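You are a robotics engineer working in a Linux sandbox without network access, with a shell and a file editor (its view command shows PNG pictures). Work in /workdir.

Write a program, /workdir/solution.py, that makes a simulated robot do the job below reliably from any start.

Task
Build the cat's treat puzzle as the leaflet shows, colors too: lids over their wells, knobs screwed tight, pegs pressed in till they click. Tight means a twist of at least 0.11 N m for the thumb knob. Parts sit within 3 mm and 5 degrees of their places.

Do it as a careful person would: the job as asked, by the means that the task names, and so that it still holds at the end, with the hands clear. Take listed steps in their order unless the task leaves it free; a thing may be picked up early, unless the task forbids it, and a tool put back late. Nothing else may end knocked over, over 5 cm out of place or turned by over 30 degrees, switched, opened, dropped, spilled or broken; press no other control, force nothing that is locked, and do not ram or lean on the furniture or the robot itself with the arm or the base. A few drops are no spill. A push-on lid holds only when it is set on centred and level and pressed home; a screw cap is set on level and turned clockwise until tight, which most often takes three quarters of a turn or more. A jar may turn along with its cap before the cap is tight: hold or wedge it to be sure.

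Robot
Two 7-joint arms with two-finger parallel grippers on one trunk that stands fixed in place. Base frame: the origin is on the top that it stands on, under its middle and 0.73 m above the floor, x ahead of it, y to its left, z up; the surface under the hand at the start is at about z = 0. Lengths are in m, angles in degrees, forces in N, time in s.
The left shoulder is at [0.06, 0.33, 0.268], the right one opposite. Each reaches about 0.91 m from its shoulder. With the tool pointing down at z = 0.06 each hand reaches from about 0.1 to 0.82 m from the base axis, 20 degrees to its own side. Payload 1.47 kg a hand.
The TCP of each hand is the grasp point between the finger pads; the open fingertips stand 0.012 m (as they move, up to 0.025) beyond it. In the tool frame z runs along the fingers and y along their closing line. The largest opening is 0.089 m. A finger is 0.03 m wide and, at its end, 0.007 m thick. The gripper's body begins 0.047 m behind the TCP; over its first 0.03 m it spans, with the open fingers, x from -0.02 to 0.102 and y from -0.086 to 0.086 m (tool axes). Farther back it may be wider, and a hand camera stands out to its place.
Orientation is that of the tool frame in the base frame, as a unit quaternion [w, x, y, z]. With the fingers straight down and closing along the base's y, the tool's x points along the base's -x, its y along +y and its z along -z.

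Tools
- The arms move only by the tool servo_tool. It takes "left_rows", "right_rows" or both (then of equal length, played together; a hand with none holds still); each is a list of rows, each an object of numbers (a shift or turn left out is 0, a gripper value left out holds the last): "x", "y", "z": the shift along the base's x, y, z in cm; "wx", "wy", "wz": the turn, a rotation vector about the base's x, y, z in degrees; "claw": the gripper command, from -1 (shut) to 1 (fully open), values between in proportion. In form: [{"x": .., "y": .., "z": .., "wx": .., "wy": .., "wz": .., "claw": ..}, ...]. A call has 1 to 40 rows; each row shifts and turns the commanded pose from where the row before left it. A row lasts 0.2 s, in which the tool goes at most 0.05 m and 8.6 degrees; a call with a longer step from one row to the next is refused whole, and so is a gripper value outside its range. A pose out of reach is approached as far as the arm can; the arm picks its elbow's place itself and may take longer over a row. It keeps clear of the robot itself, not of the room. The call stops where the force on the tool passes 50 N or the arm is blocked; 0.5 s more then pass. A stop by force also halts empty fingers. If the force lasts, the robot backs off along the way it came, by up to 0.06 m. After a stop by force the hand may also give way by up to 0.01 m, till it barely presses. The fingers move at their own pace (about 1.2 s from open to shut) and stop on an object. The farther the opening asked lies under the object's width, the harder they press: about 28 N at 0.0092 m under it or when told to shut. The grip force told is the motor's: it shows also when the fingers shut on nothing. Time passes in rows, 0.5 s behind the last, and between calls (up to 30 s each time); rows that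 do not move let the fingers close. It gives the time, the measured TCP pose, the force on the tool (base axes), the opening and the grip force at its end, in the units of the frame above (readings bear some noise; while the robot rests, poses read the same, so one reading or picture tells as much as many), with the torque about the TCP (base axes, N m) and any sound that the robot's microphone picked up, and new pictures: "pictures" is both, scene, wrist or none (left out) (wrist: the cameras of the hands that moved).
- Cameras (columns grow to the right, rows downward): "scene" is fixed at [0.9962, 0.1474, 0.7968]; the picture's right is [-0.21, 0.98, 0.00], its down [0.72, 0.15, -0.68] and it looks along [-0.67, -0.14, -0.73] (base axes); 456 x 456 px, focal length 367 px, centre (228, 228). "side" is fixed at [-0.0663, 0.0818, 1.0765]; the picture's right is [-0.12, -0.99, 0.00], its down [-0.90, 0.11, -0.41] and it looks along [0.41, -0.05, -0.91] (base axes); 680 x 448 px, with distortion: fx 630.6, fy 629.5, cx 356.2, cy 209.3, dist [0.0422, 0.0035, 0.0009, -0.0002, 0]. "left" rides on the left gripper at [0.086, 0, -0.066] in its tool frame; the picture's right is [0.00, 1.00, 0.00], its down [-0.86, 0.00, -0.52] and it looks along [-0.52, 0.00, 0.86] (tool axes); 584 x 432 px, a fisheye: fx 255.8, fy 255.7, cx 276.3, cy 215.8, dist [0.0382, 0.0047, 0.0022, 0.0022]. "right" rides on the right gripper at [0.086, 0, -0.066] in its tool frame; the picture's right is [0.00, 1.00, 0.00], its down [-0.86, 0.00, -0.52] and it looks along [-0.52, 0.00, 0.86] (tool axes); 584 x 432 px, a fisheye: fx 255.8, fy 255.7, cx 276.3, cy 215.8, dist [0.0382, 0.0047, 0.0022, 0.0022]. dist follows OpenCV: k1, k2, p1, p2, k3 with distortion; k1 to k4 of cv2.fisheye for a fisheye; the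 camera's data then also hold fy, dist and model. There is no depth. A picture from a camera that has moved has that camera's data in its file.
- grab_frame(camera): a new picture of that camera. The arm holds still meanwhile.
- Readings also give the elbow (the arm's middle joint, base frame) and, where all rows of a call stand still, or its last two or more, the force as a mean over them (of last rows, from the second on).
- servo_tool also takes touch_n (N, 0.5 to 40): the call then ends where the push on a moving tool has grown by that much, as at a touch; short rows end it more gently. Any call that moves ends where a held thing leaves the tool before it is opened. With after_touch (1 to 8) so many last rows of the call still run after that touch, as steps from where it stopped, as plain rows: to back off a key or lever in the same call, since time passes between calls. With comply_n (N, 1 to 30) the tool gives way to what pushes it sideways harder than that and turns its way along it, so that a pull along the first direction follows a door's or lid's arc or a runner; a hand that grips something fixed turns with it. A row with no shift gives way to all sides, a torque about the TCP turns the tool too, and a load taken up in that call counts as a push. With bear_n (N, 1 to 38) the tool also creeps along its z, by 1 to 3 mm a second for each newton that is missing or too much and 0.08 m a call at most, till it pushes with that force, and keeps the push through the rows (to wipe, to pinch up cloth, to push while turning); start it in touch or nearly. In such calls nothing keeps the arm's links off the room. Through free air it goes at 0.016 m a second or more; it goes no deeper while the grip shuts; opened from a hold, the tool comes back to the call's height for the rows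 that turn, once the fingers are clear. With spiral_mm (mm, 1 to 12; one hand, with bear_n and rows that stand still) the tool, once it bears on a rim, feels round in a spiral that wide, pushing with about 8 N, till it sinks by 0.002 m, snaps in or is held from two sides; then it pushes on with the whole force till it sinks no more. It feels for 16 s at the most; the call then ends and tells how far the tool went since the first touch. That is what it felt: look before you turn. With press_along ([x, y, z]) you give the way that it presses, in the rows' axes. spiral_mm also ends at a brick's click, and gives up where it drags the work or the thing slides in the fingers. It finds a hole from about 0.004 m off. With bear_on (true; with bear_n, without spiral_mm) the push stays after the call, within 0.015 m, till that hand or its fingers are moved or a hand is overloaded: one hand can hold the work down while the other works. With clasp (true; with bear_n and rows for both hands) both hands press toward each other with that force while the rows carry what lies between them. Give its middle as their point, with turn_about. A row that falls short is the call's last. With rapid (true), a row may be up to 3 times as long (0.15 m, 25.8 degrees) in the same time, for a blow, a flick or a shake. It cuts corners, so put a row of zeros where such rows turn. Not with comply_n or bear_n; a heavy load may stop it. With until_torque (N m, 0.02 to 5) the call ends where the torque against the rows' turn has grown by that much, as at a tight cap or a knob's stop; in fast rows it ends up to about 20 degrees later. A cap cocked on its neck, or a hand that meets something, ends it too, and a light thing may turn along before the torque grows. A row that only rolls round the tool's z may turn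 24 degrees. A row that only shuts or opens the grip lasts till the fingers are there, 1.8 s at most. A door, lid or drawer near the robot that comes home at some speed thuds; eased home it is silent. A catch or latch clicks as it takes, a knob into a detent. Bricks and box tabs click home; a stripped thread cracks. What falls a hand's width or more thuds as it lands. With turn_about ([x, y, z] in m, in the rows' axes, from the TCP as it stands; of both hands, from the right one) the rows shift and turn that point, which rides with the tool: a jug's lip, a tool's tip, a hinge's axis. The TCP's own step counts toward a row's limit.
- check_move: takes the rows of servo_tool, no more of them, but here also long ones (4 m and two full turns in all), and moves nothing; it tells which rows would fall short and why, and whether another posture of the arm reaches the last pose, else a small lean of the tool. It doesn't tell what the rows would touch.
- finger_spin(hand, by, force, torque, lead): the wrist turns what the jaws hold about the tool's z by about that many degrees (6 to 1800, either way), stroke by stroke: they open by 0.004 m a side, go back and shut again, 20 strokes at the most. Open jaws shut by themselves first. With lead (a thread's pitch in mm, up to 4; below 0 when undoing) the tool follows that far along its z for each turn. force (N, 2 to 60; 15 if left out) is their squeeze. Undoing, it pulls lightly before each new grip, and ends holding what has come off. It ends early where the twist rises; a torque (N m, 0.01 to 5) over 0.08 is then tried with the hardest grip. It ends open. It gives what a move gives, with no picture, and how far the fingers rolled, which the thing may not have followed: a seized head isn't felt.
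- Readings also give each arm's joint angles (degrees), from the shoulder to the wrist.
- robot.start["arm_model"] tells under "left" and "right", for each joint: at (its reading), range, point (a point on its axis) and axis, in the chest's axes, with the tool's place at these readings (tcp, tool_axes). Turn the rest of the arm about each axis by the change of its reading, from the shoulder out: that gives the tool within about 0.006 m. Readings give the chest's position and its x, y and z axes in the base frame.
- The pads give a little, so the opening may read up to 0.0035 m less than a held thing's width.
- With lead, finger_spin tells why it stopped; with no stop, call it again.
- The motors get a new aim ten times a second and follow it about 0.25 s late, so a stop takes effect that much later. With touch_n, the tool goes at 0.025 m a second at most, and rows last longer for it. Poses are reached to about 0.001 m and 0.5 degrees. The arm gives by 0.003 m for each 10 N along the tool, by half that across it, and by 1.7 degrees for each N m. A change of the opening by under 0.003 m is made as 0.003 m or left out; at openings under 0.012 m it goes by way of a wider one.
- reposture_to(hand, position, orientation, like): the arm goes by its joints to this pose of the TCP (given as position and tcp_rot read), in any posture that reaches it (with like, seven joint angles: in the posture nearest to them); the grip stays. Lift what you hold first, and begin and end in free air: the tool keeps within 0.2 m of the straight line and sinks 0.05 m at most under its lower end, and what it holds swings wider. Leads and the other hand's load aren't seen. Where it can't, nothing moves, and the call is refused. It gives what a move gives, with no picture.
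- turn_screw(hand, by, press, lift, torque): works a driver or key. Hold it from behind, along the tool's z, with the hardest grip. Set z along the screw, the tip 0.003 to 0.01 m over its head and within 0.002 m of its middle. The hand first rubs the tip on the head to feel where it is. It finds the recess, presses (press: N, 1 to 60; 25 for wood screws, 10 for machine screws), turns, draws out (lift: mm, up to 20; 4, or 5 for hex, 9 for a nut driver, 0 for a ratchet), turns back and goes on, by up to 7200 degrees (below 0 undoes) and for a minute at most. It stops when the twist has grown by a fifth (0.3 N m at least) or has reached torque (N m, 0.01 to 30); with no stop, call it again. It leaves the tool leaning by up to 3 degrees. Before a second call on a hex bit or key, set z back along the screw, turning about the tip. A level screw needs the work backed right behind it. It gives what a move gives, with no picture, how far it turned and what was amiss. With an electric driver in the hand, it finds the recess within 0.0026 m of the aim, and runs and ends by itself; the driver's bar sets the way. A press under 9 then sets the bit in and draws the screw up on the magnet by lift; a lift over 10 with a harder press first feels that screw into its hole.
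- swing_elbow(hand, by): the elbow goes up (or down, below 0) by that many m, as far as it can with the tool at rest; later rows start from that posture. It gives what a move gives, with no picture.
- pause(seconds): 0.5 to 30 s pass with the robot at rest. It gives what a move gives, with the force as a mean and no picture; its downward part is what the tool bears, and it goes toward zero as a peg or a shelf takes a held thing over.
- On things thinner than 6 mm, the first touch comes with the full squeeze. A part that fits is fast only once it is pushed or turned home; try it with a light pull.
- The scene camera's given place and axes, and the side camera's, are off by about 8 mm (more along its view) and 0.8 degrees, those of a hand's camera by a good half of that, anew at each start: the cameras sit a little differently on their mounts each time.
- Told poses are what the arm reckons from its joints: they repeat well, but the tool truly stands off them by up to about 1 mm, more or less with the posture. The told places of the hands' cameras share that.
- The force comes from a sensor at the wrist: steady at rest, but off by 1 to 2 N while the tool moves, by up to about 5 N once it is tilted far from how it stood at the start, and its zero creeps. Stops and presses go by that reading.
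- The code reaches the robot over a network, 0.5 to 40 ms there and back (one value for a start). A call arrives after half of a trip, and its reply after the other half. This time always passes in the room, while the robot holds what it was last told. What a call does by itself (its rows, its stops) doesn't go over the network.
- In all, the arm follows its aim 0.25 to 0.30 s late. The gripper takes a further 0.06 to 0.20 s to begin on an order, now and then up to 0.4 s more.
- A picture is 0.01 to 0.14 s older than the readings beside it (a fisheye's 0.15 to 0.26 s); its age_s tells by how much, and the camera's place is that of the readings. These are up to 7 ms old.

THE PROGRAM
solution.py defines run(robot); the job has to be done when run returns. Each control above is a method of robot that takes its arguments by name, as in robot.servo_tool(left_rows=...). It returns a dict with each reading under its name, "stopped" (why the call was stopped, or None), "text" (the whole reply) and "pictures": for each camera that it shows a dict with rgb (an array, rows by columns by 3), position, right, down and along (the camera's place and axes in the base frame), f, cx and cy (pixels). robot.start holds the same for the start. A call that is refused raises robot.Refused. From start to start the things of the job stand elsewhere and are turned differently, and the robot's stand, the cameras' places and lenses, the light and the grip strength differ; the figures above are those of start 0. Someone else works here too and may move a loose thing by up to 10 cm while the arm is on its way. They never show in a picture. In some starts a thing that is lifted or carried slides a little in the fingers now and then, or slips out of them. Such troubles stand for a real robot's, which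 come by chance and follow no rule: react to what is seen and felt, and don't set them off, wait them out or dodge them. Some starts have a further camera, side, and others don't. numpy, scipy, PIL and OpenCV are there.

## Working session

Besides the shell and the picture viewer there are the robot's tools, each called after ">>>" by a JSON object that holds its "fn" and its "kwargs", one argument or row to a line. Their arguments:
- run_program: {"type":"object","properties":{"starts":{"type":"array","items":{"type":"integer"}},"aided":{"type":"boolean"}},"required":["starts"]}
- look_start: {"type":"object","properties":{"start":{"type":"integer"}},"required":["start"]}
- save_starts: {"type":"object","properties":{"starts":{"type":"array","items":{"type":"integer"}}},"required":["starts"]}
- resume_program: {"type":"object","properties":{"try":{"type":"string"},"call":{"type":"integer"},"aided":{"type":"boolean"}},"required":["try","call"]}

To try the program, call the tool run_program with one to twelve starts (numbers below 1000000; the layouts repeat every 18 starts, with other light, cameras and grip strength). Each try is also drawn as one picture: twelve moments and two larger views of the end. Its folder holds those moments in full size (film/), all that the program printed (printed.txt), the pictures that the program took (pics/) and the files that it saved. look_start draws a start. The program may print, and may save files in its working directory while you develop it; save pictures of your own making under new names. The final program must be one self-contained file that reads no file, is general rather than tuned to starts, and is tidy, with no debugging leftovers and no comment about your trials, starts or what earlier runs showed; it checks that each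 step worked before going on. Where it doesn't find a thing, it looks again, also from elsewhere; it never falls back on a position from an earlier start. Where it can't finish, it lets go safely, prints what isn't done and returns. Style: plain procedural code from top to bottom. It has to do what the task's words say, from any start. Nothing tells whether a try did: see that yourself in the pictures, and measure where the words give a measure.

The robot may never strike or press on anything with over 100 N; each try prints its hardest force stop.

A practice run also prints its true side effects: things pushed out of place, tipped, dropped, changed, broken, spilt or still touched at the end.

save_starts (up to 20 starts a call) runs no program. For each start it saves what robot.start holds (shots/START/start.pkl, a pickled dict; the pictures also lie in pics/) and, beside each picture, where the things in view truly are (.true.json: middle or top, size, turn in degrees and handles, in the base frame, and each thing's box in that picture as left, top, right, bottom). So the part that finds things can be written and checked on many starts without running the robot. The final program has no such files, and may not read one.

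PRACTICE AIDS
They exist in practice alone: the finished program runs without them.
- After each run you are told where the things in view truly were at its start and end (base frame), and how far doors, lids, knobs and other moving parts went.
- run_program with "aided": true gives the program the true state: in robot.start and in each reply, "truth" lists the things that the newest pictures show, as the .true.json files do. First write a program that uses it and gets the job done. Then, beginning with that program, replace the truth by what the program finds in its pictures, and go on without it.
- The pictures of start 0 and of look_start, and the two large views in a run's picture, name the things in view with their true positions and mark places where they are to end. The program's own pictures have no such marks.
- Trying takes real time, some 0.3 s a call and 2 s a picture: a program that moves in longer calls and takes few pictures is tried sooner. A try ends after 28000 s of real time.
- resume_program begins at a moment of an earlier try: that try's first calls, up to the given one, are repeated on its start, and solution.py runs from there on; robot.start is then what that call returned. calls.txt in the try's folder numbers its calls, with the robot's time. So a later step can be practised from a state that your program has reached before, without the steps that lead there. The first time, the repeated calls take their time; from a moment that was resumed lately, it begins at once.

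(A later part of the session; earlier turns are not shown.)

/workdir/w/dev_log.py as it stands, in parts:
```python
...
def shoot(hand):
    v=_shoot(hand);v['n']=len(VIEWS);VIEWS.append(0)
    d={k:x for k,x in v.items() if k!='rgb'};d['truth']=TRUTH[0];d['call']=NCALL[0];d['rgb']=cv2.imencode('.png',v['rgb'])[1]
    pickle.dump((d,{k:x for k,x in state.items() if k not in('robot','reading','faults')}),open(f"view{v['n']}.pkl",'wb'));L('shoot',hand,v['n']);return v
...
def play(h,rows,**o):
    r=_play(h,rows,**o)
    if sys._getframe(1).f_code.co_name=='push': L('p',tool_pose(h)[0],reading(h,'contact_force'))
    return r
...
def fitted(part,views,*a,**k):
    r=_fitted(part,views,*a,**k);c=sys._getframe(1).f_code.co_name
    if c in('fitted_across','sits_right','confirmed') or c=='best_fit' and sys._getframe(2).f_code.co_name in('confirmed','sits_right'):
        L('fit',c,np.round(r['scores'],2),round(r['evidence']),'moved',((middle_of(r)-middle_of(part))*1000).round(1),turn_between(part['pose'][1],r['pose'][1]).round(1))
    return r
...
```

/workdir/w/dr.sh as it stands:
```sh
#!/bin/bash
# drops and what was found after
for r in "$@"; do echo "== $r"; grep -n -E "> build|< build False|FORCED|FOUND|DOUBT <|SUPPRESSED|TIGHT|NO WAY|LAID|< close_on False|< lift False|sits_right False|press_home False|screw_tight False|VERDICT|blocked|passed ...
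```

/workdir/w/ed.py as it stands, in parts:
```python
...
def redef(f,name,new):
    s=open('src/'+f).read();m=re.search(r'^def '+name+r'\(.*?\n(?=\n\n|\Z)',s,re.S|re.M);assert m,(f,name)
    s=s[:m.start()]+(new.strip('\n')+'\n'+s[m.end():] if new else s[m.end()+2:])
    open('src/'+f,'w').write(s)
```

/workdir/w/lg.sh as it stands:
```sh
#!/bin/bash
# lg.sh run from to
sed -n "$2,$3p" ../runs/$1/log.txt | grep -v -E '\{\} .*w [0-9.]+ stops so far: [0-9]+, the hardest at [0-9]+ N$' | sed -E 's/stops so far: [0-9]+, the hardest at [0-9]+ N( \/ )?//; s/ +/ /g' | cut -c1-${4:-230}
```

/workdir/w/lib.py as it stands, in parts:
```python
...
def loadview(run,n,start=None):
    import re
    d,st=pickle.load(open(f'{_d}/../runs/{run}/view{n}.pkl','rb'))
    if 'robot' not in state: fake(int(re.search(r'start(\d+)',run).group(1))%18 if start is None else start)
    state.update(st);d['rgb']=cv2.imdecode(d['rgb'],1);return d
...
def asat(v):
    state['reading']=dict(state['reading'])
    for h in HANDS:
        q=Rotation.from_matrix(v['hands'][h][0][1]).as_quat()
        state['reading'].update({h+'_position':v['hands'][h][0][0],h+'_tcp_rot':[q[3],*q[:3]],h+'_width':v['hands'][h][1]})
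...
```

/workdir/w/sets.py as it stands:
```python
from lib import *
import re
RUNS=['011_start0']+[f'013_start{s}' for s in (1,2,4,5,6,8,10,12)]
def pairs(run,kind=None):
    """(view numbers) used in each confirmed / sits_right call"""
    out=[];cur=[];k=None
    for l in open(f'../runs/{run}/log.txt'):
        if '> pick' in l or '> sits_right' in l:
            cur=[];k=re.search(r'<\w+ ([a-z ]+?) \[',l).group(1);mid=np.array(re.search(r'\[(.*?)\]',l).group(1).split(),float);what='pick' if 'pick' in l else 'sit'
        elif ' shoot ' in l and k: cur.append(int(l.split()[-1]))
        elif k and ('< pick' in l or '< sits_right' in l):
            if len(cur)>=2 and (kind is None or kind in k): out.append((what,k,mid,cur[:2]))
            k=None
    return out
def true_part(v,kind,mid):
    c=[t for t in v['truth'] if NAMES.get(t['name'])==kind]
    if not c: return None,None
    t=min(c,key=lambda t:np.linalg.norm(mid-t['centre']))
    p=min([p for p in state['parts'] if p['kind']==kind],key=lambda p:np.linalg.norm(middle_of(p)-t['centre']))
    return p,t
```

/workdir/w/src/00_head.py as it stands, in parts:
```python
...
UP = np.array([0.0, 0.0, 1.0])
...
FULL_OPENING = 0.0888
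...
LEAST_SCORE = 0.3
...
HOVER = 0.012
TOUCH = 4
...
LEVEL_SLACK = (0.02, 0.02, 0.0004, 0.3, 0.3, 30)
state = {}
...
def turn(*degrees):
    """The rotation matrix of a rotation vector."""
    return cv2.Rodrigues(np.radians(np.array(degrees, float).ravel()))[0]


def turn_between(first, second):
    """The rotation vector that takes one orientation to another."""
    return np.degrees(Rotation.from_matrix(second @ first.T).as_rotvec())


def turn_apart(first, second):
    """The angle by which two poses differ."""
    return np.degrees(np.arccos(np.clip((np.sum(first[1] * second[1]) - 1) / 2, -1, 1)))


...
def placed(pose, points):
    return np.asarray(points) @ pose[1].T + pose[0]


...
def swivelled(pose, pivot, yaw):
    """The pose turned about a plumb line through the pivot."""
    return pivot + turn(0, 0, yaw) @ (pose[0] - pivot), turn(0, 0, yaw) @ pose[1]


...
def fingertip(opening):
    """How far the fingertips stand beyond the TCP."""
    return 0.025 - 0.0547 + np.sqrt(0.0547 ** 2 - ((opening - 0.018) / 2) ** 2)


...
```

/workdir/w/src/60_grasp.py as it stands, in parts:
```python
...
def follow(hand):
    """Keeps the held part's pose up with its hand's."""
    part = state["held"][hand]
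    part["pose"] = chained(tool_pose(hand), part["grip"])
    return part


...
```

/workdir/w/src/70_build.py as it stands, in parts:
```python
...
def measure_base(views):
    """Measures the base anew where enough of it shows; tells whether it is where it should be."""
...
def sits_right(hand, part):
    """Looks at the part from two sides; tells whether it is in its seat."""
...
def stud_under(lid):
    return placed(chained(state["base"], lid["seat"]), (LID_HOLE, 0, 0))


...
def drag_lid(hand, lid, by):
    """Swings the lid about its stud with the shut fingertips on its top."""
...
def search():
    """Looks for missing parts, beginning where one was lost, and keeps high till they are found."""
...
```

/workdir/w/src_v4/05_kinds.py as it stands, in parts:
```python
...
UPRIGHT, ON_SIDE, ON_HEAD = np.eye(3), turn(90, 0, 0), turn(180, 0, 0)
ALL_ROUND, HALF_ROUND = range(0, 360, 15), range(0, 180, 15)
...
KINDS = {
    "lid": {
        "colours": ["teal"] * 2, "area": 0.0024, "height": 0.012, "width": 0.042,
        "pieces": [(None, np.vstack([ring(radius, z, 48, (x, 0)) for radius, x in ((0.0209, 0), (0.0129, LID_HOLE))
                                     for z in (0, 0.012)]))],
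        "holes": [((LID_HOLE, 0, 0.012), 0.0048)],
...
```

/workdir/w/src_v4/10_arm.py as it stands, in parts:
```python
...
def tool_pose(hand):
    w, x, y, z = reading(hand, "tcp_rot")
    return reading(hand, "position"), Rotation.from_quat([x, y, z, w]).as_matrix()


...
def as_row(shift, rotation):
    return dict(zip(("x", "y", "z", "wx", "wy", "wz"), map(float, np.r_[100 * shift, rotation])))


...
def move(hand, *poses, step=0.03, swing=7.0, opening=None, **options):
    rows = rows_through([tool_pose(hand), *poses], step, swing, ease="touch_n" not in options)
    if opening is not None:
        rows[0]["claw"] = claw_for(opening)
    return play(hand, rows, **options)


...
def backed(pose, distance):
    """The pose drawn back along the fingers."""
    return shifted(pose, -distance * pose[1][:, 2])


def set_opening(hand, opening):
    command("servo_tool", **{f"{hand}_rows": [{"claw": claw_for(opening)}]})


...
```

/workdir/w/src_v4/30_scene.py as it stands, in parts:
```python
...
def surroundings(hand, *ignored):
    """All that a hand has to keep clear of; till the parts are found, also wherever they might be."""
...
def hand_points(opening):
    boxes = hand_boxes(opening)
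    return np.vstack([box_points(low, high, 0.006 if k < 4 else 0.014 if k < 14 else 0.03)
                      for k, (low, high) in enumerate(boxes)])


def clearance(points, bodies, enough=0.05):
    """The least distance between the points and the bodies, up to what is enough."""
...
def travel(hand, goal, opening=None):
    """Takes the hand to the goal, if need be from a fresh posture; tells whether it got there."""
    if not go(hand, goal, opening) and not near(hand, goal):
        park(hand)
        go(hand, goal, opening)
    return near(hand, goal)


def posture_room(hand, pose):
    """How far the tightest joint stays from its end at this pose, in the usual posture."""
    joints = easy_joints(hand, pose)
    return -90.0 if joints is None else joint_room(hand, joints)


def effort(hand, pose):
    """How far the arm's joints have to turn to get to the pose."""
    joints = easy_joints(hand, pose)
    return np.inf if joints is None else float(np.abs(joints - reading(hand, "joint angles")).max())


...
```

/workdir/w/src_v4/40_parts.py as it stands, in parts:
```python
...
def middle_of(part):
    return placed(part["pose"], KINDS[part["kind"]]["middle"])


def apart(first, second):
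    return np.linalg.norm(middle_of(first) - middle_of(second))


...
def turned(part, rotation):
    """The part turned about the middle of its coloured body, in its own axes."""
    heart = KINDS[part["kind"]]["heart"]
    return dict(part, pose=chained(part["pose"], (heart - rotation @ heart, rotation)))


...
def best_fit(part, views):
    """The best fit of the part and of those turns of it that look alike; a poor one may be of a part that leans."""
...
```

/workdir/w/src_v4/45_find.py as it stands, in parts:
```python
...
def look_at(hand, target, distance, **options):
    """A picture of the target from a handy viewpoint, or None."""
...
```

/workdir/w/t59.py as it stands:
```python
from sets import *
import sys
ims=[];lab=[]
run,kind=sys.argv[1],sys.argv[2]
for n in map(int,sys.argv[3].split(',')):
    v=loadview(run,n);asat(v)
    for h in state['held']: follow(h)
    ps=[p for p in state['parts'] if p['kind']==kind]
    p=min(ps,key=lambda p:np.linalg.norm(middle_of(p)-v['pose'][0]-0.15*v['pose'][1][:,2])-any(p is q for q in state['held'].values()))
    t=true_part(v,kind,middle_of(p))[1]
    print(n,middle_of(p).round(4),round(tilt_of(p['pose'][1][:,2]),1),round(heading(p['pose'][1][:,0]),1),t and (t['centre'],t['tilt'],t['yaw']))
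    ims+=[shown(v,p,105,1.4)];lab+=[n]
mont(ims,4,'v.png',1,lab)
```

View /workdir/w/v.png

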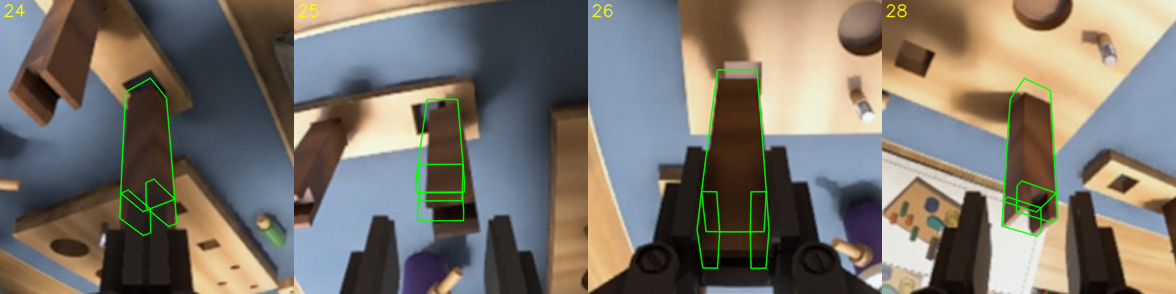

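```bash
cd /workdir/w; cat > e16.py <<'EOF'
from ed import *
redef('70_build.py','sits_right','''def sits_right(hand, part):
    """Looks at the part from two sides; tells whether it is in its seat, the right way round."""
    views = [shoot(hand)]
    for _ in range(2):
        view = look_at(hand, middle_of(part), 0.15 + KINDS[part["kind"]]["height"] / 2, ignored=[part],
                       apart_from=tool_pose(hand))
        views += [] if view is None else [view]
        measure_base(views)
        level, free = fitted(part, views, slack=LEVEL_SLACK), best_fit(part, views)
        yaw = turn_between(part["pose"][1], level["pose"][1])[2] * (len(KINDS[part["kind"]]["turns"]) < 3)
        shown = level["score"] > max(0.8 * LEAST_SCORE, free["score"] - 0.12)
        wrong_way = turn_apart(free["pose"], level["pose"]) > 45 and free["evidence"] > level["evidence"] + 8
        if shown and not wrong_way and apart(level, part) < 0.003 and abs(yaw) < 4:
            return True
    return False
''')
redef('70_build.py','drag_lid','''def drag_lid(hand, lid, by):
    """Swings the lid about its stud with the shut fingertips, on its trailing side lest it dip into the well."""
    bodies, options = surroundings(hand, lid)[3:], []
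    for aside, rotation in itertools.product((0.02, 0.014, 0.008, 0), map(pointing, ALL_ROUND)):
        top = placed(lid["pose"], (0, np.sign(by) * aside, KINDS["lid"]["height"] + fingertip(0)))
        arc = [swivelled((top, rotation), stud_under(lid), yaw)[0] for yaw in np.linspace(0, by, 3 + int(abs(by) / 4))]
        room = min(clearance(placed((point, rotation), hand_points(0)), bodies, 0.01) for point in arc)
        if room > 0.003 and posture_room(hand, (top, rotation)) > 10:
            options.append((effort(hand, (top, rotation)) / 300 - 100 * (room + aside), arc, rotation))
    for _, arc, rotation in sorted(options, key=lambda option: option[0])[:1]:
        set_opening(hand, 0)
        if travel(hand, (arc[0] + HOVER * UP, rotation)):
            if move(hand, (arc[0] - 0.003 * UP, rotation), step=0.003, touch_n=2):
                steps = [as_row(step, np.zeros(3)) for step in np.diff(arc, axis=0)]
                play(hand, [{}] * 3 + steps + [{}] * 2, bear_n=TOUCH)
            move(hand, backed(tool_pose(hand), 0.03), step=0.01)
        set_opening(hand, FULL_OPENING / 2)
''')
EOF
python3 e16.py; ./mk.sh dev_log.py
```

```text
(no output)
```

>>> {"fn": "run_program", "kwargs": {
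  "starts": [1502,1504,1205,1506,1208,1212],
  "aided": true
}}

```text
start 1502: the program ran to its end; ended at 844 s after 304 calls; force stops 0; side effects: none; picture: runs/019_start1502/film.png
truly, at the start (base frame, m): treat cup middle [0.26, 0.246, 0.028], turned 83.0 degrees; treat cup middle [0.301, 0.316, 0.028], turned -11.0 degrees; treat cup middle [0.207, 0.416, 0.028], turned -112.0 degrees; swivel lid middle [0.552, -0.194, 0.014], turned -1.0 degrees; swivel lid middle [0.387, -0.289, 0.015], turned 161.0 degrees; forked post middle [0.475, 0.35, 0.059], turned -90.0 degrees; forked post middle [0.475, 0.28, 0.059], turned -90.0 degrees; tipping drum middle [0.386, 0.331, 0.045], turned -70.0 degrees; tall peg middle [0.415, -0.14, 0.018], turned 91.0 degrees; short peg middle [0.346, -0.368, 0.013], turned -132.0 degrees; short peg middle [0.435, -0.212, 0.018], turned 167.0 degrees; tall peg middle [0.555, -0.229, 0.015], turned 52.0 degrees; thumb knob middle [0.196, -0.055, 0.019], turned -68.0 degrees; thumb knob middle [0.306, -0.321, 0.019], turned -76.0 degrees; puzzle base middle [0.365, 0.05, 0.033], turned -90.0 degrees; blue project board middle [0.36, 0.05, 0.013], turned -90.0 degrees
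truly, at the end (base frame, m): treat cup middle [0.26, 0.246, 0.028], turned 83.0 degrees; treat cup middle [0.301, 0.316, 0.028], turned -11.0 degrees; treat cup middle [0.207, 0.416, 0.028], turned -112.0 degrees; swivel lid middle [0.37, 0.051, 0.04], turned -81.0 degrees; swivel lid middle [0.363, 0.149, 0.04], turned -100.0 degrees; forked post middle [0.475, 0.35, 0.059], turned -90.0 degrees; forked post middle [0.475, 0.28, 0.059], turned -90.0 degrees; tipping drum middle [0.386, 0.331, 0.045], turned -70.0 degrees; tall peg middle [0.415, -0.14, 0.018], turned 91.0 degrees; short peg middle [0.346, -0.369, 0.012], turned -133.0 degrees; short peg middle [0.435, -0.212, 0.018], turned 167.0 degrees; tall peg middle [0.585, -0.179, 0.009], turned 62.0 degrees; thumb knob middle [0.366, 0.172, 0.057], turned -123.0 degrees; thumb knob middle [0.366, 0.075, 0.057], turned -159.0 degrees; red shorts middle [0.303, -0.529, 0.034], its own corners (two of the hem, then the upper outer ends) [[0.258, -0.519, 0.001], [0.267, -0.648, 0.001], [0.371, -0.648, 0.005], [0.397, -0.499, 0.002]], the middle of its top edge [0.324, -0.605, 0.001], 18% lying open; address label middle [0.24, 0.56, 0.077], turned -90.0 degrees
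Not done: a lid was not seen to be over its well.

start 1504: the program ran to its end; ended at 847 s after 312 calls; force stops 0; side effects: none; picture: runs/019_start1504/film.png
truly, at the start (base frame, m): treat cup middle [0.189, 0.264, 0.028], turned 174.0 degrees; treat cup middle [0.236, 0.399, 0.028], turned -20.0 degrees; treat cup middle [0.15, 0.071, 0.028], turned -23.0 degrees; swivel lid middle [0.315, -0.242, 0.015], turned 162.0 degrees; swivel lid middle [0.357, -0.325, 0.015], turned 41.0 degrees; forked post middle [0.425, 0.3, 0.059], turned -90.0 degrees; forked post middle [0.425, 0.23, 0.059], turned -90.0 degrees; tipping drum middle [0.347, 0.301, 0.045], turned -90.0 degrees; tall peg middle [0.473, 0.078, 0.018], turned 47.0 degrees; short peg middle [0.521, -0.336, 0.009], turned 14.0 degrees; short peg middle [0.486, -0.253, 0.018], turned 129.0 degrees; tall peg middle [0.517, -0.464, 0.009], turned -72.0 degrees; thumb knob middle [0.179, -0.199, 0.019], turned -164.0 degrees; thumb knob middle [0.235, -0.335, 0.019], turned 149.0 degrees; puzzle base middle [0.315, 0.0, 0.033], turned -90.0 degrees; treat puzzle leaflet middle [0.607, 0.0, 0.133], turned -90.0 degrees
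truly, at the end (base frame, m): treat cup middle [0.189, 0.264, 0.028], turned 174.0 degrees; treat cup middle [0.236, 0.399, 0.028], turned -20.0 degrees; treat cup middle [0.15, 0.071, 0.028], turned -23.0 degrees; swivel lid middle [0.321, 0.0, 0.04], turned -81.0 degrees; swivel lid middle [0.32, 0.097, 0.04], turned -81.0 degrees; forked post middle [0.425, 0.3, 0.059], turned -90.0 degrees; forked post middle [0.425, 0.23, 0.059], turned -90.0 degrees; tipping drum middle [0.347, 0.301, 0.045], turned -90.0 degrees; tall peg middle [0.474, 0.079, 0.018], turned 52.0 degrees; short peg middle [0.521, -0.336, 0.009], turned 14.0 degrees; short peg middle [0.486, -0.253, 0.018], turned 129.0 degrees; tall peg middle [0.517, -0.464, 0.009], turned -72.0 degrees; thumb knob middle [0.316, 0.121, 0.057], turned 131.0 degrees; thumb knob middle [0.317, 0.024, 0.057], turned 157.0 degrees; address label middle [0.19, 0.51, 0.077], turned -90.0 degrees; label feeder middle [0.216, 0.51, 0.04], turned -90.0 degrees
Not done: a lid was not seen to be over its well.

start 1205: the program ran to its end; ended at 445 s after 270 calls; force stops 0; side effects: none; picture: runs/019_start1205/film.png
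truly, at the start (base frame, m): treat cup middle [0.212, 0.23, 0.028], turned 18.0 degrees; treat cup middle [0.229, 0.408, 0.026], turned -113.0 degrees; treat cup middle [0.201, 0.149, 0.028], turned -33.0 degrees; swivel lid middle [0.346, -0.228, 0.015], turned -69.0 degrees; swivel lid middle [0.418, -0.365, 0.015], turned -154.0 degrees; forked post middle [0.475, 0.3, 0.059], turned -90.0 degrees; forked post middle [0.475, 0.23, 0.059], turned -90.0 degrees; tipping drum middle [0.327, 0.261, 0.045], turned 141.0 degrees; tall peg middle [0.493, -0.009, 0.018], turned -175.0 degrees; short peg middle [0.439, -0.278, 0.018], turned 170.0 degrees; short peg middle [0.53, -0.285, 0.018], turned 107.0 degrees; tall peg middle [0.524, -0.382, 0.018], turned 96.0 degrees; thumb knob middle [0.191, -0.086, 0.019], turned 36.0 degrees; thumb knob middle [0.299, -0.372, 0.019], turned 46.0 degrees; puzzle base middle [0.365, 0.0, 0.033], turned -90.0 degrees; blue project board middle [0.36, 0.0, 0.013], turned -90.0 degrees
truly, at the end (base frame, m): treat cup middle [0.212, 0.23, 0.028], turned 18.0 degrees; treat cup middle [0.229, 0.409, 0.026], turned -113.0 degrees; treat cup middle [0.201, 0.149, 0.028], turned -33.0 degrees; swivel lid middle [0.346, -0.228, 0.015], turned -69.0 degrees; swivel lid middle [0.418, -0.365, 0.015], turned -154.0 degrees; forked post middle [0.433, 0.112, 0.07], turned -90.0 degrees; forked post middle [0.433, 0.032, 0.07], turned 90.0 degrees; tipping drum middle [0.433, 0.073, 0.096], turned 90.0 degrees; tall peg middle [0.493, -0.009, 0.018], turned -175.0 degrees; short peg middle [0.439, -0.278, 0.018], turned 170.0 degrees; short peg middle [0.53, -0.285, 0.018], turned 107.0 degrees; tall peg middle [0.524, -0.382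, 0.018], turned 96.0 degrees; thumb knob middle [0.191, -0.086, 0.019], turned 36.0 degrees; thumb knob middle [0.299, -0.372, 0.019], turned 46.0 degrees; address label middle [0.24, 0.51, 0.077], turned -90.0 degrees; label feeder middle [0.266, 0.51, 0.04], turned -90.0 degrees

start 1506: the program ran to its end; ended at 891 s after 340 calls; force stops 0; side effects: none; picture: runs/019_start1506/film.png
truly, at the start (base frame, m): treat cup middle [0.187, 0.255, 0.028], turned 114.0 degrees; treat cup middle [0.311, 0.465, 0.025], turned 177.0 degrees; treat cup middle [0.211, 0.418, 0.028], turned -89.0 degrees; swivel lid middle [0.322, -0.221, 0.015], turned 102.0 degrees; swivel lid middle [0.358, -0.365, 0.012], turned 40.0 degrees; forked post middle [0.475, 0.35, 0.059], turned -90.0 degrees; forked post middle [0.475, 0.28, 0.059], turned -90.0 degrees; tipping drum middle [0.522, 0.432, 0.045], turned -84.0 degrees; tall peg middle [0.521, -0.142, 0.018], turned 155.0 degrees; short peg middle [0.386, -0.239, 0.018], turned 142.0 degrees; short peg middle [0.417, -0.182, 0.018], turned 88.0 degrees; tall peg middle [0.538, -0.274, 0.018], turned 171.0 degrees; thumb knob middle [0.251, -0.157, 0.019], turned -132.0 degrees; thumb knob middle [0.265, -0.298, 0.019], turned 47.0 degrees; puzzle base middle [0.365, 0.05, 0.033], turned -90.0 degrees; blue project board middle [0.36, 0.05, 0.013], turned -90.0 degrees
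truly, at the end (base frame, m): treat cup middle [0.187, 0.255, 0.028], turned 114.0 degrees; treat cup middle [0.311, 0.466, 0.025], turned 177.0 degrees; treat cup middle [0.211, 0.418, 0.028], turned -89.0 degrees; swivel lid middle [0.362, 0.148, 0.04], turned -100.0 degrees; swivel lid middle [0.362, 0.051, 0.04], turned -100.0 degrees; forked post middle [0.475, 0.35, 0.059], turned -90.0 degrees; forked post middle [0.475, 0.28, 0.059], turned -90.0 degrees; tipping drum middle [0.522, 0.432, 0.045], turned -84.0 degrees; tall peg middle [0.521, -0.142, 0.018], turned 155.0 degrees; short peg middle [0.386, -0.239, 0.018], turned 142.0 degrees; short peg middle [0.417, -0.182, 0.018], turned 88.0 degrees; tall peg middle [0.538, -0.274, 0.018], turned 171.0 degrees; thumb knob middle [0.365, 0.172, 0.057], turned -174.0 degrees; thumb knob middle [0.366, 0.075, 0.057], turned -179.0 degrees; address label middle [0.24, 0.56, 0.077], turned -90.0 degrees; red shorts middle [0.303, -0.529, 0.034], its own corners (two of the hem, then the upper outer ends) [[0.258, -0.519, 0.001], [0.267, -0.648, 0.001], [0.371, -0.648, 0.005], [0.397, -0.499, 0.002]], the middle of its top edge [0.324, -0.605, 0.001], 18% lying open
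Not done: a lid was not seen to be over its well.

start 1208: the program ran to its end; ended at 419 s after 253 calls; force stops 0; side effects: none; picture: runs/019_start1208/film.png
truly, at the start (base frame, m): treat cup middle [0.227, 0.038, 0.028], turned 95.0 degrees; treat cup middle [0.29, 0.334, 0.028], turned -114.0 degrees; treat cup middle [0.218, 0.162, 0.028], turned -143.0 degrees; swivel lid middle [0.5, -0.358, 0.012], turned 172.0 degrees; swivel lid middle [0.374, -0.351, 0.015], turned 136.0 degrees; forked post middle [0.475, 0.35, 0.059], turned -90.0 degrees; forked post middle [0.475, 0.28, 0.059], turned -90.0 degrees; tipping drum middle [0.439, 0.426, 0.045], turned 179.0 degrees; tall peg middle [0.495, -0.003, 0.018], turned 155.0 degrees; short peg middle [0.517, -0.221, 0.018], turned 133.0 degrees; short peg middle [0.36, -0.278, 0.018], turned 142.0 degrees; tall peg middle [0.526, -0.283, 0.018], turned -178.0 degrees; thumb knob middle [0.195, -0.035, 0.019], turned 93.0 degrees; thumb knob middle [0.237, -0.294, 0.019], turned -18.0 degrees; puzzle base middle [0.365, 0.05, 0.033], turned -90.0 degrees; blue project board middle [0.36, 0.05, 0.013], turned -90.0 degrees
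truly, at the end (base frame, m): treat cup middle [0.227, 0.038, 0.028], turned 95.0 degrees; treat cup middle [0.29, 0.334, 0.028], turned -114.0 degrees; treat cup middle [0.218, 0.162, 0.028], turned -143.0 degrees; swivel lid middle [0.5, -0.358, 0.012], turned 172.0 degrees; swivel lid middle [0.374, -0.351, 0.015], turned 136.0 degrees; forked post middle [0.433, 0.082, 0.07], turned 90.0 degrees; forked post middle [0.433, 0.162, 0.07], turned -90.0 degrees; tipping drum middle [0.433, 0.123, 0.096], turned -90.0 degrees; tall peg middle [0.493, -0.002, 0.018], turned 152.0 degrees; short peg middle [0.515, -0.22, 0.018], turned 139.0 degrees; short peg middle [0.358, -0.277, 0.018], turned 148.0 degrees; tall peg middle [0.523, -0.283, 0.018], turned -175.0 degrees; thumb knob middle [0.195, -0.035, 0.019], turned 93.0 degrees; thumb knob middle [0.237, -0.294, 0.019], turned -18.0 degrees; red shorts middle [0.303, -0.529, 0.034], its own corners (two of the hem, then the upper outer ends) [[0.258, -0.519, 0.001], [0.267, -0.648, 0.001], [0.371, -0.648, 0.005], [0.397, -0.499, 0.002]], the middle of its top edge [0.324, -0.605, 0.001], 18% lying open; address label middle [0.24, 0.56, 0.077], turned -90.0 degrees

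start 1212: the program ran to its end; ended at 1357 s after 856 calls; force stops 0; side effects: none; picture: runs/019_start1212/film.png
truly, at the start (base frame, m): treat cup middle [0.218, 0.038, 0.028], turned 48.0 degrees; treat cup middle [0.197, 0.316, 0.028], turned 135.0 degrees; treat cup middle [0.285, 0.386, 0.028], turned 70.0 degrees; swivel lid middle [0.375, -0.179, 0.015], turned -90.0 degrees; swivel lid middle [0.34, -0.325, 0.015], turned -157.0 degrees; forked post middle [0.475, 0.35, 0.059], turned -90.0 degrees; forked post middle [0.475, 0.28, 0.059], turned -90.0 degrees; tipping drum middle [0.393, 0.32, 0.045], turned -90.0 degrees; tall peg middle [0.517, 0.028, 0.018], turned 128.0 degrees; short peg middle [0.441, -0.285, 0.018], turned 98.0 degrees; short peg middle [0.523, -0.304, 0.018], turned -179.0 degrees; tall peg middle [0.588, -0.348, 0.009], turned 174.0 degrees; thumb knob middle [0.232, -0.194, 0.019], turned -15.0 degrees; thumb knob middle [0.22, -0.292, 0.019], turned -88.0 degrees; puzzle base middle [0.365, 0.05, 0.033], turned -90.0 degrees; treat puzzle leaflet middle [0.657, 0.05, 0.133], turned -90.0 degrees
truly, at the end (base frame, m): treat cup middle [0.218, 0.038, 0.028], turned 48.0 degrees; treat cup middle [0.197, 0.316, 0.028], turned 135.0 degrees; treat cup middle [0.285, 0.385, 0.028], turned 70.0 degrees; swivel lid middle [0.375, -0.179, 0.015], turned -90.0 degrees; swivel lid middle [0.34, -0.325, 0.015], turned -157.0 degrees; forked post middle [0.433, 0.081, 0.07], turned 90.0 degrees; forked post middle [0.433, 0.161, 0.07], turned -90.0 degrees; tipping drum middle [0.433, 0.118, 0.105], turned 90.0 degrees; tall peg middle [0.515, 0.027, 0.018], turned -177.0 degrees; short peg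 middle [0.439, -0.285, 0.018], turned 172.0 degrees; short peg middle [0.523, -0.302, 0.018], turned 100.0 degrees; tall peg middle [0.588, -0.348, 0.009], turned 174.0 degrees; thumb knob middle [0.232, -0.194, 0.019], turned -15.0 degrees; thumb knob middle [0.22, -0.292, 0.019], turned -88.0 degrees; red shorts middle [0.303, -0.529, 0.034], its own corners (two of the hem, then the upper outer ends) [[0.258, -0.519, 0.001], [0.267, -0.648, 0.001], [0.371, -0.648, 0.005], [0.397, -0.499, 0.002]], the middle of its top edge [0.324, -0.605, 0.001], 18% lying open; address label middle [0.24, 0.56, 0.077], turned -90.0 degrees
Not done: the white drum at [0.068 0.072] on the base.
```

```bash
cd /workdir/w; for r in 1502 1504 1506; do echo == $r; grep -E "> drag_lid|bear_n': 4|> close_lid" ../runs/019_start$r/log.txt | sed -E 's/.*> drag_lid.*>,(-?[0-9]+\.[0-9]).*/drag \1/; s/.*close_lid.*/\n/; s/.*F (\[.*\]) w.*/\1/' | tr '\n' ' ' | sed 's/  */ /g'; echo; done; ./dr.sh 019_start1212 | head -24; grep VERDICT ../runs/019_start12*/log.txt | cut -c1-160
```

```text
== 1502
drag -57.2 [ 1.5 -1.5 3.5] drag 87.4 [ 0.3 0.1 -0.1] drag 13.0 [-2.5 1.6 5.8] drag 8.0 [-1.2 1. 3.4] drag 8.9 [-2.1 2. 5.3] drag 8.5 [-1.6 1. 3.1] drag 8.5 [-1.6 1.5 3.8] drag 8.2 [-1.2 0.9 3.1] drag -16.6 [1.2 1.5 3.2] drag -14.4 [1.7 2.1 3.2] drag -12.2 [2.2 3. 5. ] drag -10.3 [2.4 1.9 4.2] drag -9.2 [2.3 2.4 4.6] 
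== 1504
drag 52.8 [-1.4 -0.1 3.2] drag 49.6 [-1.1 -0.7 3.2] drag -13.0 [2.7 2.3 4.3] drag -9.9 [2.6 2.2 3.8] drag -10.1 [2.8 1.6 3.5] drag -9.4 [2.5 1.9 3.4] drag -10.0 [2.7 1.9 4. ] drag -10.2 [2.8 1.7 3.8] drag -10.7 [2.1 2.5 4.4] drag -9.4 [1.2 2.7 5. ] drag -8.8 [1.5 2.5 6.2] drag -7.7 [2.4 1.9 4. ] drag -7.6 [2.6 2.2 4.2] 
== 1506
drag -93.3 [ 0.3 -1.1 3.2] drag -60.5 [2.2 0.2 3.2] drag 30.8 [-1.3 1.3 2.9] drag 27.3 [-1.6 1.3 3.2] drag 26.0 [-1.5 0.9 3.2] drag 18.7 [-2.5 0.9 5.1] drag 26.5 [-2.3 2.7 5.3] drag 8.2 [-2.5 2.3 5.2] drag 12.4 [-2.1 2.3 5. ] drag 9.5 [-1.6 1.6 2.7] drag 9.0 [-3.2 1.8 5. ] drag 9.6 [-2. 0.8 2.7] drag 8.8 [-2.3 1.6 4.7] drag 9.0 [-2.5 1.7 5.2] 
== 019_start1212
   75: FORCED DROP <brown post [0.435 0.171 0.114] tilt0.1 yaw90.5>
   83: FOUND <brown post [0.453 0.222 0.058 ] tilt0.8 yaw89.3> 0.51
133: > build (<step post brown [ 0.068 0
   157: FORCED DROP <brown post [0.433 0.081 0.153] tilt0.1 yaw89.8>
   165: FOUND <brown post [0.492 0.064 0.018] tilt90.0 yaw168.5> 0.66
237: > build (<step drum white [0.068 0.
   274: FORCED DROP <white drum [0.392 0.320 0.164 ] tilt0.1 yaw89.6>
   282: FOUND <white drum [0.422 0.277 0.029] tilt88.0 yaw24.5> 0.6
   400: < sits_right False  
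   401: DOUBT <white drum [0.431 0.122 0.094] tilt0.1 yaw-89.9>
   407: FOUND <white drum [0.433 0.120 0.102] tilt9.6 yaw-90.8> 0.56
   497: < sits_right False  
   498: DOUBT <white drum [0.433 0.121 0.093] tilt0.1 yaw-90.3>
   504: FOUND <white drum [0.433 0.119 0.103] tilt9.6 yaw-89.5> 0.58
   594: < sits_right False  
   595: DOUBT <white drum [0.433 0.121 0.093] tilt0.1 yaw-90.2>
   601: FOUND <white drum [0.433 0.123 0.102] tilt9.4 yaw-89.3> 0.56
   691: < sits_right False  
   692: DOUBT <white drum [0.433 0.121 0.093] tilt0.1 yaw-90.3>
   698: FOUND <white drum [0.433 0.121 0.102] tilt9.5 yaw-89.8> 0.58
   787: < sits_right False  
   788: DOUBT <white drum [0.433 0.121 0.093] tilt0.1 yaw-90.2>
   794: FOUND <white drum [0.432 0.117 0.102] tilt9.3 yaw-90.4> 0.53
../runs/019_start1205/log.txt: 270  445.0 VERDICT OK [] []
../runs/019_start1208/log.txt: 253  419.2 VERDICT OK [] []
../runs/019_start1212/log.txt: 856 1357.0 VERDICT BAD ['post [0.2 0.1 0. ] tilt180 dy0', 'drum [-0.  -2.9  9. ] tilt10 dy0'] ['drum']
```

```bash
cd /workdir/w; ./lg.sh 019_start1212 165 236 130 | grep -E "fit |shoot|confirmed|measure_grip|FOUND"; python3 t59.py 019_start1212 post $(./lg.sh 019_start1212 165 236 130 | grep shoot | awk '{print $NF}' | head -8 | paste -sd,)
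```

```text
 133 214.2 FOUND <brown post [0.4921 0.0647 0.0186] tilt90.0 yaw168.5> 0.66
 136 219.4 shoot left 33
 136 219.4 fit best_fit [0.64] 31 moved [ 0.9 0.1 -0.9] [-0.2 -6.4 0.2]
 136 219.4 fit best_fit [0.56] 24 moved [ 0.8 0. -0.9] [-0.5 -6.1 0.2]
 136 219.4 fit best_fit [0.53] 22 moved [ 0.7 0.2 -1. ] [-0.3 -4.7 0.2]
 136 219.4 fit best_fit [0.64] 40 moved [-0.1 0.4 -1.3] [0.3 1.1 0. ]
 136 219.4 fit confirmed [0.45] 21 moved [ 0.9 0.6 -0. ] [-0. -0.1 1.1]
 136 219.4 confirmed True <brown post [0.4919 0.0651 0.0173] tilt89.9 yaw167.2>
 139 223.9 shoot left 34
 139 223.9 fit best_fit [0.49 0.54] 41 moved [0.3 0.3 0.7] [-0.8 -2.6 -0. ]
 139 223.9 fit best_fit [0.47 0.65] 63 moved [ 0.2 -0.1 0.7] [-0.4 -2.8 -0. ]
 139 223.9 fit best_fit [0.51 0.63] 61 moved [ 0.3 -0.2 0.8] [-0.6 -3.4 0.1]
 139 223.9 fit best_fit [0.54 0.65] 63 moved [ 0.3 -0.2 0.7] [-0.2 -3. 0.1]
 139 223.9 fit confirmed [0.5 0.68] 75 moved [ 0.1 0.3 -0.1] [ 0. -0.1 0.1]
 139 223.9 confirmed True <brown post [0.4924 0.0653 0.0188] tilt90.0 yaw168.7>
 147 238.7 shoot left 35
 147 238.7 fit fitted_across [0.31] 5 moved [0.1 0.1 0.8] [ 0. -0. -0.]
 147 238.7 fit fitted_across [0.36] 10 moved [0.3 0.1 0.3] [ 1.8 0.8 -0. ]
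 147 238.7 measure_grip True grip [29.4956 0.0819 17.0958] axis [-1. -0.0031 -0.0006] x [ 0.0031 -1. 0.0024]
 150 245.6 shoot right 36
 150 245.6 fit fitted_across [0.47] 26 moved [-0.9 -0.2 0.7] [-0. 0.1 0.1]
 150 245.6 fit fitted_across [0.57] 30 moved [-0.9 -0.2 0.6] [-0. 0.1 0.1]
 161 265.7 shoot right 37
 161 265.7 fit fitted_across [0.49] 36 moved [ 0.1 0.4 -0.1] [ 0.2 0. -0. ]
 161 265.7 fit fitted_across [0.5] 37 moved [ 0. 0.4 -0. ] [ 0.1 0.6 -0. ]
 161 265.7 measure_grip True grip [-0.014 -0.3258 90.0292] axis [ 0.0016 0.0059 -1. ] x [-0.0029 1. 0.0059]
 174 281.8 shoot right 38
 177 285.7 shoot right 39
 177 285.7 fit sits_right [0.48 0.5 ] 51 moved [ 0. -0.7 -0.2] [-0. 0. 3.1]
 177 285.7 fit best_fit [0.54 0.48] 56 moved [-0.4 -0.2 -1.5] [ 0. -0.2 0.5]
 177 285.7 fit best_fit [0.55 0.46] 52 moved [-0.4 -0.3 -1.7] [ 0. -0.3 0.6]
33 [0.4921 0.0647 0.0186] 90.0 168.5 ([0.492, 0.065, 0.019], 90, -11.0)
34 [0.4919 0.0651 0.0173] 89.9 167.2 ([0.492, 0.065, 0.019], 90, -11.0)
35 [0.3389 0.3296 0.1189] 45.3 -154.9 ([0.339, 0.329, 0.12], 135, 25.0)
36 [0.3389 0.3296 0.1192] 45.3 -154.9 ([0.339, 0.329, 0.12], 135, 25.0)
37 [0.4327 0.0812 0.0954] 0.3 -90.3 ([0.434, 0.08, 0.095], 180, 90.0)
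38 [0.432  0.0831 0.0706] 0.1 -89.9 ([0.433, 0.081, 0.07], 180, 90.0)
39 [0.432  0.0831 0.0706] 0.1 -89.9 ([0.433, 0.081, 0.07], 180, 90.0)
```

View /workdir/w/v.png

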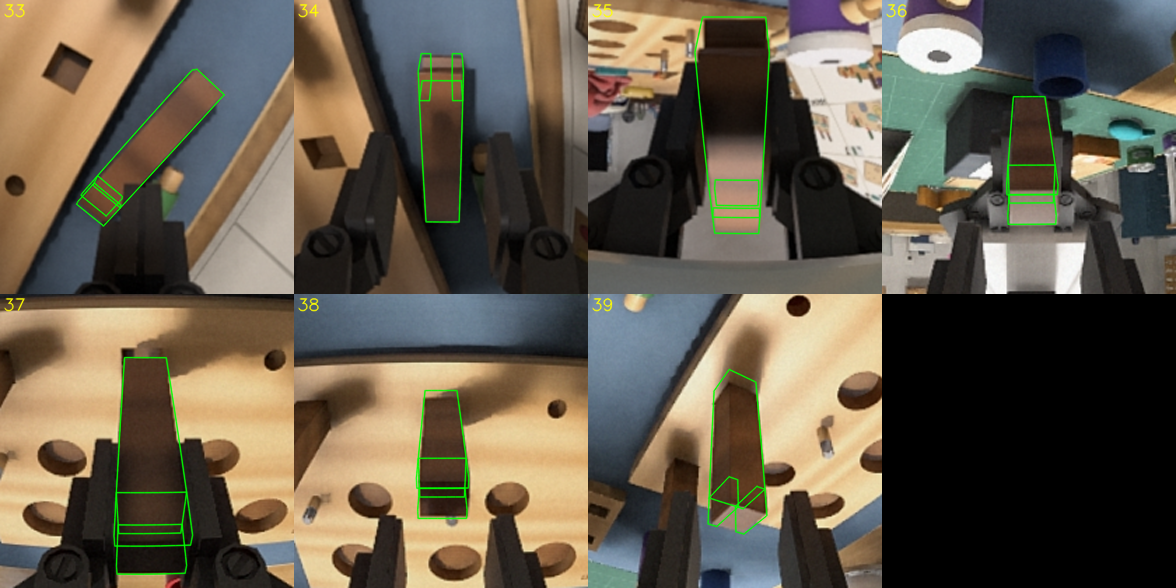

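```bash
cd /workdir/w; cat > t73.py <<'EOF'
import glob,re,collections
R=collections.defaultdict(list)
for f in sorted(glob.glob('../runs/01[5-9]*/log.txt')+glob.glob('../runs/02*/log.txt')):
    L=open(f).read().split('\n');kind=None;inh=False
    for i,l in enumerate(L):
        m=re.search(r'> pick \(\w+,<\w+ ([a-z ]+) \[',l)
        if m: kind=m.group(1)
        if '> hand_over' in l: inh=True
        if '< hand_over' in l: inh=False
        if inh and 'shoot' in l and 'fitted_across' in L[i+1] and 'fitted_across' in L[i+2] and 'measure_grip' not in L[i+3]:
            e=[int(re.search(r'\] (-?\d+) moved',L[j]).group(1)) for j in(i+1,i+2)];R[kind].append((e[0]-e[1],f.split('/')[2][4:]+':'+l.split()[-1]))
for k,v in sorted(R.items()): print(k,len(v),[a for a,b in sorted(v)],sorted(v)[:3])
EOF
python3 t73.py
cat > t74.py <<'EOF'
from sets import *
for run,ns in (('019_start1212',[38,39]),('019_start1212',[35]),('019_start1212',[37])):
    V=[loadview(run,n) for n in ns];v=V[-1];asat(v)
    for h in state['held']: follow(h)
    p=min([p for p in state['parts'] if p['kind']=='post'],key=lambda p:np.linalg.norm(middle_of(p)-v['pose'][0]-0.15*v['pose'][1][:,2])-any(p is q for q in state['held'].values()))
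    print(ns,[round(fitted(turned(p,r),V,slack=(0.02,0.02,0.004,10,10,30))['evidence']) for r in (UPRIGHT,turn(0,0,90),ON_HEAD,turn(0,0,90)@ON_HEAD)])
import glob,re
for f in sorted(glob.glob('../runs/01[5-9]*/log.txt')):
    L=open(f).read().split('\n');run=f.split('/')[2]
    for i,l in enumerate(L):
        if re.search(r'> sits_right \(\w+,<brown post',l):
            ns=[int(x.split()[-1]) for x in L[i:i+6] if 'shoot' in x][:2]
            V=[loadview(run,n) for n in ns];v=V[-1];asat(v)
            p=min([p for p in state['parts'] if p['kind']=='post'],key=lambda p:np.linalg.norm(middle_of(p)-V[0]['hands'][v['hand']][0][0]))
            print(run,ns,[round(fitted(turned(p,r),V,slack=(0.02,0.02,0.004,10,10,30))['evidence']) for r in (UPRIGHT,turn(0,0,90),ON_HEAD)])
EOF
python3 t74.py
```

```text
[38, 39] [56, 51, 77, 77]
[35] [21, 17, 28, 12]
[37] [40, 35, 41, 39]
015_start11 [94, 95] [68, 44, 78]
015_start11 [99, 100] [51, 33, 55]
015_start13 [100, 101] [74, 51, 79]
015_start13 [105, 106] [69, 48, 67]
015_start14 [95, 96] [57, 32, 60]
015_start14 [100, 101] [55, 33, 50]
015_start3 [94, 95] [63, 41, 70]
015_start3 [99, 100] [59, 42, 61]
015_start7 [102, 103] [64, 41, 63]
015_start7 [107, 108] [53, 36, 54]
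015_start9 [94, 95] [64, 38, 68]
015_start9 [99, 100] [54, 33, 60]
015_start900 [137, 138] [54, 35, 60]
015_start900 [142, 143] [44, 26, 45]
015_start902 [167, 168] [67, 49, 73]
015_start902 [181, 182] [-30, -28, -8]
017_start1204 [27, 28] [60, 38, 67]
017_start1204 [42, 43] [46, 30, 47]
017_start1205 [49, 50] [49, 32, 60]
018_start1205 [27, 28] [45, 67, 58]
018_start1205 [39, 40] [62, 39, 70]
018_start1501 [116, 117] [55, 33, 64]
018_start1501 [121, 122] [60, 33, 59]
019_start1205 [27, 28] [57, 38, 67]
019_start1205 [42, 43] [47, 32, 52]
019_start1208 [27, 28] [67, 51, 73]
019_start1208 [38, 39] [57, 37, 56]
019_start1212 [27, 28] [55, 36, 63]
019_start1212 [38, 39] [56, 51, 77]Traceback (most recent call last):
  File "/workdir/w/t73.py", line 11, in <module>
    e=[int(re.search(r'\] (-?\d+) moved',L[j]).group(1)) for j in(i+1,i+2)];R[kind].append((e[0]-e[1],f.split('/')[2][4:]+':'+l.split()[-1]))
           ^^^^^^^^^^^^^^^^^^^^^^^^^^^^^^^^^^^^^^^^^
AttributeError: 'NoneType' object has no attribute 'group'
```

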